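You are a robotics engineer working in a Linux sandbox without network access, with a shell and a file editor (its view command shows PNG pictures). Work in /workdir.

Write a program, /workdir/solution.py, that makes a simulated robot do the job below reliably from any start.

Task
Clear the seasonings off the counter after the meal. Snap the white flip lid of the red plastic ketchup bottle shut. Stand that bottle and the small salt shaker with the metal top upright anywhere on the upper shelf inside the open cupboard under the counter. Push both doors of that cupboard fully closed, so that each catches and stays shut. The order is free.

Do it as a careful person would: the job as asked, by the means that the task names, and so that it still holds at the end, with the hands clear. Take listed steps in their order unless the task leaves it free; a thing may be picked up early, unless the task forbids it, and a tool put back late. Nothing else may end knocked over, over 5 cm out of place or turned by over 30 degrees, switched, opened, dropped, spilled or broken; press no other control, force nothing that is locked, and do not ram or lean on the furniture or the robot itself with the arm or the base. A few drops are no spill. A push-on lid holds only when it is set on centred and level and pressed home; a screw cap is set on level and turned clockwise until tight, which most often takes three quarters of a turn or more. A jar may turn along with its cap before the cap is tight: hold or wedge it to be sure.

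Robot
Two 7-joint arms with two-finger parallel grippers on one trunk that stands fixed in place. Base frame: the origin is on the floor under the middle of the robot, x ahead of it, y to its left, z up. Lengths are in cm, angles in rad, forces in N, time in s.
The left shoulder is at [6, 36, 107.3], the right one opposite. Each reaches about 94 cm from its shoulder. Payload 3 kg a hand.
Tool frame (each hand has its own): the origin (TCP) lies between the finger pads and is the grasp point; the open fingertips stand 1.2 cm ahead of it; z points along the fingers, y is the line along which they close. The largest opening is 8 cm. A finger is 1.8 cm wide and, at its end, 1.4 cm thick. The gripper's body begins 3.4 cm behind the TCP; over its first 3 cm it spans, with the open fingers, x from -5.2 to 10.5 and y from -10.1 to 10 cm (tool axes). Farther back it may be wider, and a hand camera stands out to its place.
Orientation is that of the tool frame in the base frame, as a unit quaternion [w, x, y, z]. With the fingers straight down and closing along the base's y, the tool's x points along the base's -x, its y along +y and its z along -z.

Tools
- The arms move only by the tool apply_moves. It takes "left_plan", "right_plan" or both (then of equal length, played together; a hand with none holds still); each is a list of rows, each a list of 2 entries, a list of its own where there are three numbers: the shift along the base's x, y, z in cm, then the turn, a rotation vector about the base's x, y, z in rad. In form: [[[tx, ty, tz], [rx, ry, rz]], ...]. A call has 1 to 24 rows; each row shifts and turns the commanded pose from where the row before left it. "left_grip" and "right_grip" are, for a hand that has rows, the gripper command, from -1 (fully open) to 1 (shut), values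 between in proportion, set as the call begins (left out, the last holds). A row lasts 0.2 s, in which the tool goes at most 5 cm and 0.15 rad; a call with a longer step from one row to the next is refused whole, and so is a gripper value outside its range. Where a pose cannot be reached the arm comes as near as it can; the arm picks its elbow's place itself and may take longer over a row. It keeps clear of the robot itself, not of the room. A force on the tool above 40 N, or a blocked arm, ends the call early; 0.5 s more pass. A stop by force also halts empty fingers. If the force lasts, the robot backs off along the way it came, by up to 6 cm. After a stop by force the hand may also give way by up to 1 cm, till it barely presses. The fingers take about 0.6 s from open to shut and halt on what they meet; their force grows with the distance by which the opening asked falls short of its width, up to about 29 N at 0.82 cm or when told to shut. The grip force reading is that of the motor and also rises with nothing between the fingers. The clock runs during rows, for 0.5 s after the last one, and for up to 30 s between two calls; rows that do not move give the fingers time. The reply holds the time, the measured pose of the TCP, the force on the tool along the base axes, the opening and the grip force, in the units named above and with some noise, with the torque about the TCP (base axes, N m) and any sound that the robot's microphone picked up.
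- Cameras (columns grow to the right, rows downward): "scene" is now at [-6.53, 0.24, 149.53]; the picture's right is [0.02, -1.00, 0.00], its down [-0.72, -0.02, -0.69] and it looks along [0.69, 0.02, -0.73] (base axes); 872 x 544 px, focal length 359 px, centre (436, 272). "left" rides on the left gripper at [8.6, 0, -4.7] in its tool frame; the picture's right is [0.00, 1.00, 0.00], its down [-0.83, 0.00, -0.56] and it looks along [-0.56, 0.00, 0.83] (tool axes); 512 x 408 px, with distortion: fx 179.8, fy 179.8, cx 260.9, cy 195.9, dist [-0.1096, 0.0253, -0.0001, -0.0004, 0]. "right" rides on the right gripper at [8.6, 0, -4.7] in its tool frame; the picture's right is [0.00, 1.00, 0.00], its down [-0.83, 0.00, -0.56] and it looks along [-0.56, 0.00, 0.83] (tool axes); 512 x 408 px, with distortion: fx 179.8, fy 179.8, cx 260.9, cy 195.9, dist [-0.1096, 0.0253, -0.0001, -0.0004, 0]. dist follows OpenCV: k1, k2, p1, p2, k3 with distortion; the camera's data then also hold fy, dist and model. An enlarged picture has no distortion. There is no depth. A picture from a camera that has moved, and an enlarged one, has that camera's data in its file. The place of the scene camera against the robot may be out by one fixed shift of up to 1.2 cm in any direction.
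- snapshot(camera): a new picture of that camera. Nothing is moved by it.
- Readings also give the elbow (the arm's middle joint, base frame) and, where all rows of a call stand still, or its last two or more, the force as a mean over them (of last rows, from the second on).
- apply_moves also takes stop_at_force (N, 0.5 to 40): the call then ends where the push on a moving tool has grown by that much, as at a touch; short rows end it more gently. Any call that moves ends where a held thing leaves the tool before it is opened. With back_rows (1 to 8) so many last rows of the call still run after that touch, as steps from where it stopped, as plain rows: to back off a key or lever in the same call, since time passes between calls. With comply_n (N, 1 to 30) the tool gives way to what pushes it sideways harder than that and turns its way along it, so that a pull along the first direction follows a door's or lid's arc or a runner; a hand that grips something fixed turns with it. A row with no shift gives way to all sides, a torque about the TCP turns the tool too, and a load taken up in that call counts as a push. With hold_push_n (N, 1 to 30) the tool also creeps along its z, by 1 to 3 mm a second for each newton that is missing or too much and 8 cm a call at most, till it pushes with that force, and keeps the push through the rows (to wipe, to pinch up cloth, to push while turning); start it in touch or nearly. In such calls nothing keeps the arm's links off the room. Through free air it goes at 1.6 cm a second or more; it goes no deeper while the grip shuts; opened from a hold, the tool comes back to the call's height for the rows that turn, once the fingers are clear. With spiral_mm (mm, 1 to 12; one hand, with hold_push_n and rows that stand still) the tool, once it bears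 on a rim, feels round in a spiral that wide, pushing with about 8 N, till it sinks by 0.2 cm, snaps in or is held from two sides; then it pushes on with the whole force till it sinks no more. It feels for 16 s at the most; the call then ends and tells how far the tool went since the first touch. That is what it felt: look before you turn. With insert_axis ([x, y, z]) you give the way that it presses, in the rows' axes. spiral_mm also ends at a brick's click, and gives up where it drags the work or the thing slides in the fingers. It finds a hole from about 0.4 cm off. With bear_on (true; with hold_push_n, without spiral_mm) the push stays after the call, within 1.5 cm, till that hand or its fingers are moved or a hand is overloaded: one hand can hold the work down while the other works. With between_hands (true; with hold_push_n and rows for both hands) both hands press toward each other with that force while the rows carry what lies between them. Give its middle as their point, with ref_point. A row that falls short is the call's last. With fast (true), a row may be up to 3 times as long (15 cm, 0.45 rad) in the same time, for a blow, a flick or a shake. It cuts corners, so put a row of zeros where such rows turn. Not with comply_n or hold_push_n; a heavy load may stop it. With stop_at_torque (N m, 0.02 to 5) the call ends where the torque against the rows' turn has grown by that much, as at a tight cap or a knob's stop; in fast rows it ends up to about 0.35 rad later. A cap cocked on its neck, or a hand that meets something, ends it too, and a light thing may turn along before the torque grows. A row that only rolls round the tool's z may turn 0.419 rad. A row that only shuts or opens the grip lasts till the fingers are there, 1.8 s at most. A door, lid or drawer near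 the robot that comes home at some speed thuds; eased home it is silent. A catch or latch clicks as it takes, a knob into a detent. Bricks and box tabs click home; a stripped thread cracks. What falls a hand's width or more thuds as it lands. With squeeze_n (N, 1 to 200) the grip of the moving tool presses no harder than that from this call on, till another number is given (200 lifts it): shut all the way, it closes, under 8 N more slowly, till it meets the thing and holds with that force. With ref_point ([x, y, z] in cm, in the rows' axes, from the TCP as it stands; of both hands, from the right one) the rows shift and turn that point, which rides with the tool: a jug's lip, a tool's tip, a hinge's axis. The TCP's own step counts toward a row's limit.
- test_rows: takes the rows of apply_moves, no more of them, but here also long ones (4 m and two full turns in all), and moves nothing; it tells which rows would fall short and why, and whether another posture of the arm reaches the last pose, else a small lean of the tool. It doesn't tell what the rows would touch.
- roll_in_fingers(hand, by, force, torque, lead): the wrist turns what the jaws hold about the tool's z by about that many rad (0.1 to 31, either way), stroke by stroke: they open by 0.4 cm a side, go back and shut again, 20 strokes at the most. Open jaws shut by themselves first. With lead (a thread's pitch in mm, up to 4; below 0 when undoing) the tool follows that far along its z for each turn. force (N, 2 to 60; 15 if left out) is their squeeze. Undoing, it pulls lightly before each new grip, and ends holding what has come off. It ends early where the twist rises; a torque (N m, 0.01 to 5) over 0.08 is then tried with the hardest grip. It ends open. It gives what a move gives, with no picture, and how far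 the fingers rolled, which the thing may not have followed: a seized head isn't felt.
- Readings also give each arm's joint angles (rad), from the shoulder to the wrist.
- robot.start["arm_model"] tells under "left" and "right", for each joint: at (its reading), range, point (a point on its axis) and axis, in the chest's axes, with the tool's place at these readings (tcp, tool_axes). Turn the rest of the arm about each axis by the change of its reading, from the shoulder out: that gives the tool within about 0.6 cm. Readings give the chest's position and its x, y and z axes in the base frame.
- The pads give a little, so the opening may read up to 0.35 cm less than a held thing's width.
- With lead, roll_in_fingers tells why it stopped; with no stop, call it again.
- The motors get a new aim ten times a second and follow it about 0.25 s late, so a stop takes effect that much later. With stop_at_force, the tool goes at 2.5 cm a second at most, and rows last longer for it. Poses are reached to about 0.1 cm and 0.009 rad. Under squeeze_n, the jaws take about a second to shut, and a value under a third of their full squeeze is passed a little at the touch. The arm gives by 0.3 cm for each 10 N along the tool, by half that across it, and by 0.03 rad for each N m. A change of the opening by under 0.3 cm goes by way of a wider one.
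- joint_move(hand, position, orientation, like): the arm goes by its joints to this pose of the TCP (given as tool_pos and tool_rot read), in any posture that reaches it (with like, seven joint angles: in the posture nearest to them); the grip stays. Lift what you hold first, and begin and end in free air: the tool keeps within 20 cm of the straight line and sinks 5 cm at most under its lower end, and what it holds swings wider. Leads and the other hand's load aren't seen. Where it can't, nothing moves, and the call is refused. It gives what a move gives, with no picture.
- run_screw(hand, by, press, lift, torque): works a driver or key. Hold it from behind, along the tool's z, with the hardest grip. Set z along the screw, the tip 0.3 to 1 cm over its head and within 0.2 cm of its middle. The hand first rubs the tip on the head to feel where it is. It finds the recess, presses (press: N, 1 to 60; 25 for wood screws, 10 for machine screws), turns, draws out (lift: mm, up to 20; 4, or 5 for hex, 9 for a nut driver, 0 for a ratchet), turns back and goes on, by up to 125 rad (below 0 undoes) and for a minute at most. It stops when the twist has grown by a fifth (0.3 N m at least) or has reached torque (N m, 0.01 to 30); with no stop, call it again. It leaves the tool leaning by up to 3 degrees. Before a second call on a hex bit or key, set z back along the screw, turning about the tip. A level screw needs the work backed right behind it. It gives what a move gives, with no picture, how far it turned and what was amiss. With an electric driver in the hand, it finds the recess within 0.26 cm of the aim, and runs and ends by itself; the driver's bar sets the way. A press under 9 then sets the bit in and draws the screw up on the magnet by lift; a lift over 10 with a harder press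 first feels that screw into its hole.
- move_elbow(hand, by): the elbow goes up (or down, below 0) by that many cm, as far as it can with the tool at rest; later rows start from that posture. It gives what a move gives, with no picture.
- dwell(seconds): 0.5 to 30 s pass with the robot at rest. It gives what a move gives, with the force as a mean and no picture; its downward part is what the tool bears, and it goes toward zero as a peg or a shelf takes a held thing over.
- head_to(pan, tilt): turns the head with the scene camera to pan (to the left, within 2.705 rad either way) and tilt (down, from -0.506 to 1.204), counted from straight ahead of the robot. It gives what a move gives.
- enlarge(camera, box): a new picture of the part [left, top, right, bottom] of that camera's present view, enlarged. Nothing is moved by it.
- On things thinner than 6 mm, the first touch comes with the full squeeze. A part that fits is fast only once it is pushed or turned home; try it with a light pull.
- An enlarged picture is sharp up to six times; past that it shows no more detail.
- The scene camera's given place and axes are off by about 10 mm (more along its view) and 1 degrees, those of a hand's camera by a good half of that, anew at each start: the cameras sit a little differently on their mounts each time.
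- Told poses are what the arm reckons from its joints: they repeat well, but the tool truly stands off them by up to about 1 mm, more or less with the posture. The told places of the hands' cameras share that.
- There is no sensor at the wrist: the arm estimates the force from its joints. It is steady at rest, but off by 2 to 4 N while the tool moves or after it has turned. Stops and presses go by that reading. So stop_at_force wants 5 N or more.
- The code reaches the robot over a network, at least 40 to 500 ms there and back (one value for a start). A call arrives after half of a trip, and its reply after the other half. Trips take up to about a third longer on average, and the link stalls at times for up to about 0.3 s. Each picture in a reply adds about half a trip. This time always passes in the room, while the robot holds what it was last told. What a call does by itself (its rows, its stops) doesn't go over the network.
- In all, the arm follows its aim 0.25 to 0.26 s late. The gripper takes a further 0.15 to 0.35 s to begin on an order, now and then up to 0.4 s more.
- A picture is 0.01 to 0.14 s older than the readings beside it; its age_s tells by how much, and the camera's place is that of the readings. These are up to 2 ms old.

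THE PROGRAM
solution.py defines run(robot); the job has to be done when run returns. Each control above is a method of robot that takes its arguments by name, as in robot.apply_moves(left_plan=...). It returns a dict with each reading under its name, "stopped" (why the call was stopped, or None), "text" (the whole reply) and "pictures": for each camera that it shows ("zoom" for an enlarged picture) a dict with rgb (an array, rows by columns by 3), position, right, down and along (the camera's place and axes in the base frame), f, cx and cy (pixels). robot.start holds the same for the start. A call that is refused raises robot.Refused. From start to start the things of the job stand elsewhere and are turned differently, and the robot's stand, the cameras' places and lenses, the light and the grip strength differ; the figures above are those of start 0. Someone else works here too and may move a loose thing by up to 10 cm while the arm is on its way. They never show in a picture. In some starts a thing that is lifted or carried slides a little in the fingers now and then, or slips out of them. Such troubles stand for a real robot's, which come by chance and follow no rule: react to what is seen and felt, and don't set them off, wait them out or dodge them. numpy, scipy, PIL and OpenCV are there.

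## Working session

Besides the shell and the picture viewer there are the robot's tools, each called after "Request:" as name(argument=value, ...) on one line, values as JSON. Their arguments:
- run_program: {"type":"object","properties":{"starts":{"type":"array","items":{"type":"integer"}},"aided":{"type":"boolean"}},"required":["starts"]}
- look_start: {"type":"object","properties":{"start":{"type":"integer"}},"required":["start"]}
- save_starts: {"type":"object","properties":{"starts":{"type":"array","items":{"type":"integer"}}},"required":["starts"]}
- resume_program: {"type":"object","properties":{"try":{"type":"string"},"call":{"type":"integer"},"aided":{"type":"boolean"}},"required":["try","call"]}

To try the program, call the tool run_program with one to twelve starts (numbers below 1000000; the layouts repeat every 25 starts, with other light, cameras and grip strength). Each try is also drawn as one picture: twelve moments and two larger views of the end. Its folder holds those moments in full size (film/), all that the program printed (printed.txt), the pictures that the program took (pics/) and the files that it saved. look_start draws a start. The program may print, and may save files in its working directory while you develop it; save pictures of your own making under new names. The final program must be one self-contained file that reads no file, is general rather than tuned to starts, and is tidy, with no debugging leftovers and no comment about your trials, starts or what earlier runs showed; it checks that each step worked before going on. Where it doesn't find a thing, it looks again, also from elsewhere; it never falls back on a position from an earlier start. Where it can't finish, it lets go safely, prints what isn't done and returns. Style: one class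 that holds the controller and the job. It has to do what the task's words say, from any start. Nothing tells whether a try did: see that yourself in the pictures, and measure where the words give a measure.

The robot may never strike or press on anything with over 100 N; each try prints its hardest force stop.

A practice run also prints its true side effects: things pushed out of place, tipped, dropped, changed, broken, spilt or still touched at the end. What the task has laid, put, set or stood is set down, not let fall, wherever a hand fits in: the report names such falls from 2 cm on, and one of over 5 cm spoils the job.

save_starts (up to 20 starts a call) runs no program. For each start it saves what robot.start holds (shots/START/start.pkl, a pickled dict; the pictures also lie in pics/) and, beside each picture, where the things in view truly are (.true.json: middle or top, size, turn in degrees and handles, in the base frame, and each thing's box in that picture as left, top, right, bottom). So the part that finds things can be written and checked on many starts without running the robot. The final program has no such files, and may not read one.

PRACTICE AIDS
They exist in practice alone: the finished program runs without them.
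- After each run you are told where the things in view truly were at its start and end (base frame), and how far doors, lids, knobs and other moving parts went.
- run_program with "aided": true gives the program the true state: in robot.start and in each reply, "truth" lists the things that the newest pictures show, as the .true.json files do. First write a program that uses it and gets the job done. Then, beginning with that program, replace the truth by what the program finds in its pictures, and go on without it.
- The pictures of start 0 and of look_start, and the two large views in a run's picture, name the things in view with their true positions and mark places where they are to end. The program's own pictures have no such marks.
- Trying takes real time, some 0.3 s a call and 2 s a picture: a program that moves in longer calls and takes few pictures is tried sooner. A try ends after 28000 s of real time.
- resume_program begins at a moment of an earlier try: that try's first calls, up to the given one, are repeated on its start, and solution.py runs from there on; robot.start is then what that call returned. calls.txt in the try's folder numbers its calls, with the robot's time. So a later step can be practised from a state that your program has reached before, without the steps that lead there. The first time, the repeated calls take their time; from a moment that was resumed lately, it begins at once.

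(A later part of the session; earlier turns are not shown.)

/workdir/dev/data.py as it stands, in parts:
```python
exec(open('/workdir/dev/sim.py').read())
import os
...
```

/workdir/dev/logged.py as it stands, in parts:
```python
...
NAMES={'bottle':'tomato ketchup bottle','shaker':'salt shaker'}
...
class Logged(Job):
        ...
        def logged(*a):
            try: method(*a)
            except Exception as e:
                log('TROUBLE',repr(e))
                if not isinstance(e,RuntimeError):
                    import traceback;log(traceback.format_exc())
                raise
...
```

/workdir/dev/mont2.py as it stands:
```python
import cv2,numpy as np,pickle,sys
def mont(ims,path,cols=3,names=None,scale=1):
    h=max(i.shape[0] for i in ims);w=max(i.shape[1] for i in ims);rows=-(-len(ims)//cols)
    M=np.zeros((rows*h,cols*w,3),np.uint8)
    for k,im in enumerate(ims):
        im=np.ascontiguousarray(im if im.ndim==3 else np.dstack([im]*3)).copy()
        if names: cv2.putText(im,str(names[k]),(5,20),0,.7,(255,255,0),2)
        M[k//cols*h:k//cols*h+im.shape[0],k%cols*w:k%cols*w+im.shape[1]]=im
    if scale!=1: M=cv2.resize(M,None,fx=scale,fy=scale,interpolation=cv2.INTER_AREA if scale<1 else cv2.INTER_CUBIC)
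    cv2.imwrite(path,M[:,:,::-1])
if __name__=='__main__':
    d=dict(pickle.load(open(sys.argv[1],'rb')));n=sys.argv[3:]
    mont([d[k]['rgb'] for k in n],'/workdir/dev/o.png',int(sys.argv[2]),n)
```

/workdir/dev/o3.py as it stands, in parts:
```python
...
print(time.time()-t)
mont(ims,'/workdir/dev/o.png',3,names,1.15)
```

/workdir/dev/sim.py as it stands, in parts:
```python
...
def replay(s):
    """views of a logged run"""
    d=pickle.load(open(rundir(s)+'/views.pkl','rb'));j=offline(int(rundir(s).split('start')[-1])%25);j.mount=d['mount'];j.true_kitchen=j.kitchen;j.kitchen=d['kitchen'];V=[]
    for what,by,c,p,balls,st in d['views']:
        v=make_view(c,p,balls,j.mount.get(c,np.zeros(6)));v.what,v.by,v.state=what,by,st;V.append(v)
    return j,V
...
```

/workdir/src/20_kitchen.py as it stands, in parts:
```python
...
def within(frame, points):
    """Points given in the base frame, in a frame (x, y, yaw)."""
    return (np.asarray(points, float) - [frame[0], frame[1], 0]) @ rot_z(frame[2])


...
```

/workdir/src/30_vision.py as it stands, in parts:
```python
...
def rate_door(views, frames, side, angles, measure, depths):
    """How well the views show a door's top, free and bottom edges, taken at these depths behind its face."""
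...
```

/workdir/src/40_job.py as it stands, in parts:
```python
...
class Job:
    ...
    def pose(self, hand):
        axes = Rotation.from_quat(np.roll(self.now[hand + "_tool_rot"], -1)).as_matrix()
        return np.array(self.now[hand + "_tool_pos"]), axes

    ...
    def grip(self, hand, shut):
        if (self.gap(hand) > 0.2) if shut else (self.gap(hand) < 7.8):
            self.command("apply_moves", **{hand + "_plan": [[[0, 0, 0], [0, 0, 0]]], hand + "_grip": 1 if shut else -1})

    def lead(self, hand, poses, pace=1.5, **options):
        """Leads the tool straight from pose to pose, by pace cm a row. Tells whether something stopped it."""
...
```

```bash
cd /workdir && awk '$2>=192 && $2<=231' runs/018_start211/calls.txt | tr '\n' ';'; echo; awk '$1>=192 && $1<=229' runs/018_start211/log.txt | cut -c1-110; awk '$2>=205 && $2<=252' runs/018_start204/calls.txt | tr '\n' ';'; echo; awk '$1>=205 && $1<=250' runs/018_start204/log.txt | cut -c1-110
```

```text
79 192.0 s joint_move;80 194.4 s joint_move;81 196.3 s joint_move;82 198.7 s joint_move;83 199.0 s snapshot;84 201.7 s apply_moves;85 205.7 s apply_moves;86 207.1 s apply_moves;87 213.3 s apply_moves;88 216.2 s joint_move;89 217.5 s joint_move;90 218.9 s joint_move;91 220.0 s joint_move;92 221.4 s joint_move;93 223.6 s apply_moves;94 225.0 s apply_moves;95 228.3 s apply_moves;96 230.3 s apply_moves;97 230.6 s snapshot;
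 192.0 joint l p[67.67, -6.23, 92.26] gap 7.96 F[0.1, 1.6, -0.9]   | 
 194.4 joint l p[86.4, 6.15, 115.28] gap 7.96 F[-0.9, -0.7, -0.4]   | 
 196.3 joint l p[85.59, 18.95, 109.04] gap 7.96 F[-0.2, 0.0, 0.0]   | 
 198.7 joint l p[80.67, 31.73, 109.09] gap 7.96 F[-0.2, -0.5, 0.0]   | 
 201.7 apply l p[81.18, 39.56, 109.94] gap 7.96 F[-0.2, 0.2, -1.1]   | 
 205.7 apply l p[81.16, 39.59, 109.94] gap 3.9 F[-0.8, 0.4, -0.8]   | 
 207.1 apply l p[81.21, 39.6, 112.47] gap 3.9 F[-0.8, 0.8, -3.4]   | 
 213.3 apply l p[72.92, -4.48, 112.49] gap 3.9 F[-1.2, 0.4, -2.6]   | 
 216.2 joint l p[70.73, -6.0, 112.17] gap 3.9 F[0.1, 1.3, -2.8]   | 
 217.5 joint l p[68.5, -7.42, 98.07] gap 3.9 F[-0.8, 1.1, -2.8]   | 
 218.9 joint l p[69.44, -4.87, 89.56] gap 3.9 F[0.3, 0.1, -3.2]   | 
 220.0 joint l p[70.28, -3.01, 85.84] gap 3.9 F[0.5, 0.4, -2.4]   | 
 221.4 joint l p[73.7, 5.98, 74.42] gap 3.9 F[-1.1, -0.5, -3.6]   | 
 223.6 apply l p[82.53, 10.79, 73.55] gap 3.9 F[-1.3, 0.2, 0.1]   | 
 225.0 apply l p[82.56, 10.79, 73.55] gap 3.9 F[0.7, -0.7, 0.1]  stopped in row 3 (left hand): the force on th
 228.3 apply l p[82.48, 10.75, 73.54] gap 7.97 F[0.3, -0.1, 0.2]   | 
87 205.6 s apply_moves;88 208.8 s apply_moves;89 210.3 s apply_moves;90 212.3 s apply_moves;91 212.6 s snapshot;92 217.0 s joint_move;93 218.8 s joint_move;94 220.7 s joint_move;95 222.4 s joint_move;96 224.0 s joint_move;97 224.3 s snapshot;98 227.3 s apply_moves;99 228.9 s apply_moves;100 230.3 s apply_moves;101 235.9 s apply_moves;102 237.1 s apply_moves;103 238.2 s joint_move;104 240.0 s joint_move;105 241.8 s joint_move;106 244.0 s apply_moves;107 247.2 s apply_moves;108 249.1 s apply_moves;109 251.2 s apply_moves;110 251.5 s snapshot;
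 205.6 apply l p[75.4, 22.12, 61.31] gap 3.52 F[-0.6, -2.9, -9.3]   | 
 208.8 apply l p[75.43, 22.0, 58.88] gap 3.52 F[0.5, 0.6, 3.1]  stopped in row 12 (left hand): the force on th
 210.3 apply l p[75.43, 22.0, 58.88] gap 8.0 F[0.3, 0.8, 2.7]   | 
 212.3 apply l p[72.86, 16.62, 64.19] gap 8.0 F[0.7, 3.0, -1.1]   | 
 217.0 joint l p[64.07, -2.88, 78.93] gap 8.0 F[2.2, 1.6, 0.2]   | 
 218.8 joint l p[46.91, -16.26, 93.49] gap 8.0 F[1.6, 1.4, -0.1]   | 
 220.7 joint l p[75.14, -1.72, 108.92] gap 8.0 F[2.4, 1.1, -0.2]   | 
 222.4 joint l p[82.8, 19.71, 106.35] gap 8.0 F[1.9, 2.1, 2.8]   | 
 224.0 joint l p[78.83, 44.41, 109.54] gap 8.0 F[1.7, -0.1, 3.9]   | 
 227.3 apply l p[85.8, 48.36, 109.87] gap 8.0 F[0.7, 0.8, 3.0]   | 
 228.9 apply l p[85.79, 48.37, 109.89] gap 3.88 F[1.3, 1.4, 2.9]   | 
 230.3 apply l p[85.76, 48.44, 112.54] gap 3.88 F[0.4, 2.2, 0.2]   | 
 235.9 apply l p[77.12, 2.82, 112.53] gap 3.88 F[2.4, 1.5, 1.4]   | 
 237.1 apply l p[76.44, -0.89, 112.52] gap 3.88 F[1.6, 2.4, 2.4]   | 
 238.2 joint l p[76.28, -2.65, 111.8] gap 3.88 F[2.9, 4.0, 1.7]   | 
 240.0 joint l p[71.07, -22.23, 88.94] gap 3.88 F[2.7, 3.9, 3.0]   | 
 241.8 joint l p[75.56, 12.05, 74.39] gap 3.88 F[2.1, 1.4, 1.6]   | 
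 244.0 apply l p[84.72, 15.45, 73.43] gap 3.88 F[-0.8, 0.5, 3.5]   | 
 247.2 apply l p[84.82, 15.41, 71.05] gap 3.88 F[0.9, 0.6, -1.7]  stopped in row 12 (left hand): the force on 
 249.1 apply l p[84.75, 15.48, 71.12] gap 8.0 F[1.2, 1.2, -1.8]   | 
```

```bash
cd /workdir && cat > dev/probe.py <<'E'
exec(open('/workdir/dev/logged.py').read())
def run(robot):
    j=Logged(robot);h='left';ims=[]
    def tell(tag):
        r=robot.snapshot(camera=h);ims.append(r['pictures'][h]['rgb']);T={t['name']:t for t in r['truth']}
        for c in ('scene','right'):
            T={**{t['name']:t for t in robot.snapshot(camera=c)['truth']},**T}
        t=T.get(NAMES['bottle'],{});print(tag,j.pose(h)[0],j.gap(h),j.now[h+'_force'],j.now[h+'_moment'],{k:t.get(k) for k in ('centre','tilt','yaw')})
    print(j.pose(h)[1]);tell('held')
    for k in range(3):
        p,a=j.pose(h);j.lead(h,[(p-1.0*UP,a)],.25,stop_at_force=8);tell('down '+str(j.now['stopped'])[:20])
    j.grip(h,False);tell('open')
    cv2.imwrite('m.png',np.hstack([ims[0],ims[-2],ims[-1]])[...,::-1])
E
echo "exec(open('/workdir/dev/probe.py').read())" > solution.py
```

```text
(no output)
```

Request:
resume_program(try="runs/018_start211", call=93, aided=true)

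```text
start 211: the program ran to its end; ended at 232 s after 19 calls; force stops 0; side effects: none; picture: runs/019_start211/film.png
truly, at the start (base frame, cm): tomato ketchup bottle flip lid middle [81.0, 36.9, 113.0], turned to 100.0 degrees (shut 0.0, open 150.0); tomato ketchup bottle middle [81.1, 39.7, 101.2], turned 178.0 degrees; salt shaker middle [60.7, 26.1, 95.8], turned 72.0 degrees; left cupboard door middle [45.1, 24.7, 51.3], turned to 20.0 degrees (shut 0.0, open 108.0); right cupboard door middle [82.4, -35.0, 51.3], turned to 90.0 degrees (shut 0.0, open 108.0); tea towel middle [38.1, 53.6, 91.7], its own corners [[41.2, 37.2, 91.5], [41.7, 37.5, 91.7], [40.9, 38.2, 91.8], [40.6, 38.2, 91.9]], 26% lying open
truly, at the end (base frame, cm): tomato ketchup bottle flip lid middle [83.8, 12.3, 72.3], turned to -0.0 degrees (shut 0.0, open 150.0); tomato ketchup bottle middle [83.6, 12.3, 62.1], turned 118.0 degrees; left cupboard door middle [31.7, 22.3, 51.3], turned to 54.7 degrees (shut 0.0, open 108.0); right cupboard door middle [82.4, -35.0, 51.3], turned to 90.0 degrees (shut 0.0, open 108.0); cereal bowl middle [75.2, 29.5, 55.7], turned -45.0 degrees; tumbler middle [105.6, -0.9, 56.9], turned -45.0 degrees; skimmer middle [109.6, 26.9, 92.3], turned 46.0 degrees; raw chicken nugget middle [115.1, 11.1, 93.3], turned 139.0 degrees; raw chicken nugget middle [114.6, 5.7, 93.3], turned -44.0 degrees; cereal bowl middle [107.5, 33.9, 55.7], turned -45.0 degrees; dinner plate middle [119.1, 10.3, 92.6], turned -45.0 degrees; raw chicken nugget middle [118.5, 14.5, 93.3], turned -42.0 degrees; tumbler middle [117.4, 24.0, 56.9], turned -45.0 degrees; raw chicken nugget middle [120.0, 6.2, 93.3], turned -48.0 degrees
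truly, parts that move: tomato ketchup bottle flip lid turns from 0 (shut) to 150 (open) degrees: 100 at the start, -0 to 100 on the way, -0 at the end; left cupboard door turns from 0 (shut) to 108 (open) degrees: 20 at the start, 20 to 54.7 on the way, 54.7 at the end; right cupboard door turns from 0 (shut) to 108 (open) degrees: 90 at the start, 90 to 90 on the way, 90 at the end; kitchen scale tare button slides from 0 (shut) to 2 (open) mm: -0 at the start, -0 to -0 on the way, -0 at the end; dial turns from 0 (shut) to 355 (open) degrees: 0 at the start, 0 to 0 on the way, 0 at the end
[[-0.1   0.48  0.87]
 [-0.06 -0.87  0.48]
 [ 0.99 -0.    0.12]]
held [82.53 10.82 73.53] 3.9 [-1.3, 0.2, 0.1] [0.02, 0.12, -0.09] {'centre': [83.0, 11.4, 62.2], 'tilt': 6, 'yaw': 118.0}
down stopped in row 5 (le [82.54 10.79 73.52] 3.9 [0.2, -0.2, 0.4] [-0.02, -0.03, 0.05] {'centre': [83.0, 11.4, 62.2], 'tilt': 6, 'yaw': 118.0}
down stopped in row 4 (le [82.49 10.78 73.52] 3.9 [0.2, 0.2, 1.3] [-0.12, 0.1, -0.07] {'centre': [82.9, 11.4, 62.2], 'tilt': 6, 'yaw': 118.0}
down stopped in row 4 (le [82.63 10.75 73.52] 3.9 [0.0, 0.3, 0.9] [-0.05, 0.16, 0.05] {'centre': [83.0, 11.4, 62.2], 'tilt': 6, 'yaw': 118.0}
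open [82.49 10.79 73.51] 7.97 [0.0, -0.2, 1.0] [-0.07, 0.14, 0.07] {'centre': [83.6, 12.3, 62.1], 'tilt': 1, 'yaw': 118.0}
```

Request:
resume_program(try="runs/018_start204", call=106, aided=true)

```text
start 204: the program ran to its end; ended at 258 s after 19 calls; force stops 0; side effects: none; picture: runs/020_start204/film.png
truly, at the start (base frame, cm): tomato ketchup bottle flip lid middle [83.2, 48.9, 113.0], turned to 100.0 degrees (shut 0.0, open 150.0); tomato ketchup bottle middle [85.8, 48.4, 101.2], turned 78.0 degrees; salt shaker middle [76.8, 42.9, 95.8], turned 116.0 degrees; left cupboard door middle [45.1, 31.7, 51.3], turned to 20.0 degrees (shut 0.0, open 108.0); right cupboard door middle [82.4, -27.9, 51.3], turned to 90.0 degrees (shut 0.0, open 108.0)
truly, at the end (base frame, cm): tomato ketchup bottle flip lid middle [84.9, 16.1, 72.3], turned to -0.0 degrees (shut 0.0, open 150.0); tomato ketchup bottle middle [84.8, 16.2, 62.0], turned 70.0 degrees; left cupboard door middle [35.3, 29.2, 51.3], turned to 45.8 degrees (shut 0.0, open 108.0); right cupboard door middle [82.4, -27.9, 51.3], turned to 90.0 degrees (shut 0.0, open 108.0); tumbler middle [105.6, 6.2, 56.9], turned -45.0 degrees; skimmer middle [109.6, 33.9, 92.3], turned 46.0 degrees; raw chicken nugget middle [114.6, 12.7, 93.3], turned -44.0 degrees; raw chicken nugget middle [115.1, 18.2, 93.3], turned 139.0 degrees; dinner plate middle [119.1, 17.3, 92.6], turned -45.0 degrees; raw chicken nugget middle [118.5, 21.6, 93.3], turned -42.0 degrees; raw chicken nugget middle [120.0, 13.3, 93.3], turned -48.0 degrees; raw chicken nugget middle [123.4, 16.7, 93.2], turned 132.0 degrees
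truly, parts that move: tomato ketchup bottle flip lid turns from 0 (shut) to 150 (open) degrees: 100 at the start, -0 to 100 on the way, -0 at the end; left cupboard door turns from 0 (shut) to 108 (open) degrees: 20 at the start, 20 to 45.8 on the way, 45.8 at the end; right cupboard door turns from 0 (shut) to 108 (open) degrees: 90 at the start, 90 to 90 on the way, 90 at the end; kitchen scale tare button slides from 0 (shut) to 2 (open) mm: -0 at the start, -0 to -0 on the way, -0 at the end; dial turns from 0 (shut) to 355 (open) degrees: 0 at the start, 0 to 0 on the way, 0 at the end
[[ 0.06 -0.35  0.93]
 [ 0.02  0.93  0.35]
 [-1.   -0.    0.06]]
held [84.71 15.43 73.42] 3.88 [-0.8, 0.5, 3.5] [0.11, 1.05, -0.13] {'centre': [84.8, 15.6, 64.5], 'tilt': 2, 'yaw': 66.0}
down None [84.71 15.48 72.49] 3.88 [0.4, 0.4, -2.8] [-0.05, -0.16, 0.12] {'centre': [84.9, 15.5, 63.5], 'tilt': 2, 'yaw': 66.0}
down None [84.71 15.48 71.36] 3.88 [1.3, 1.2, -2.9] [-0.03, -0.13, 0.04] {'centre': [84.8, 15.5, 62.4], 'tilt': 2, 'yaw': 66.0}
down stopped in row 5 (le [84.84 15.42 71.06] 3.88 [-1.2, -1.4, -0.7] [0.0, 0.07, 0.0] {'centre': [84.9, 15.5, 62.1], 'tilt': 2, 'yaw': 66.0}
open [84.72 15.43 71.08] 8.0 [-0.2, -1.7, -0.7] [0.18, -0.12, -0.07] {'centre': [84.8, 16.2, 62.0], 'tilt': 0, 'yaw': 70.0}
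```

```bash
cd /workdir && cat > dev/d1.py <<'E'
exec(open('/workdir/dev/sim.py').read())
j,V=replay('018_start207');W=V[25:31]
mont([v.rgb for v in W],'/workdir/dev/o.png',3,[str(within(j.kitchen,v.pos).round()) for v in W],.9)
an=np.radians(np.arange(0,112.,4))
for k in (0,2,4):
  for side in (1,-1):
    print(k,side,rate_door(W[k:k+2],np.tile(j.kitchen,(len(an),1)),side,an,near_edges,[1.0]).round().astype(int))
E
python dev/d1.py
```

```text
0 1 [10  8 11 13  7  9 -1  5 13  1  2  3  3  3  6  6  6  6  6  6  6  6  6  6  6  6  6  6]
0 -1 [12 12 11 15  8  5  9  5  2  1  2  2  2  4  6  6  7  4  3  4  5 11  5  2  4  6  5  5]
2 1 [9 4 2 3 6 4 6 7 3 3 2 1 2 2 0 0 0 0 0 0 0 0 0 0 0 0 0 0]
2 -1 [12  4  5  5  9  7  9  6  1  5  1  2  4  7  5  4  2  2  4 10 21 28 24 17 11  4  0  0]
4 1 [12 15  9  2 -2 -1 -1 -2  0 -1  2 -1 -2 -2 -1  1  2  2  1  0  1  2  1  2  1  1  1  0]
4 -1 [11 14  7  4  3 -1  1  0 -1 -2  2  3  4 -3 -6 -6 -3 -1  1  5 18 32 19  8  9  8  5  3]
```

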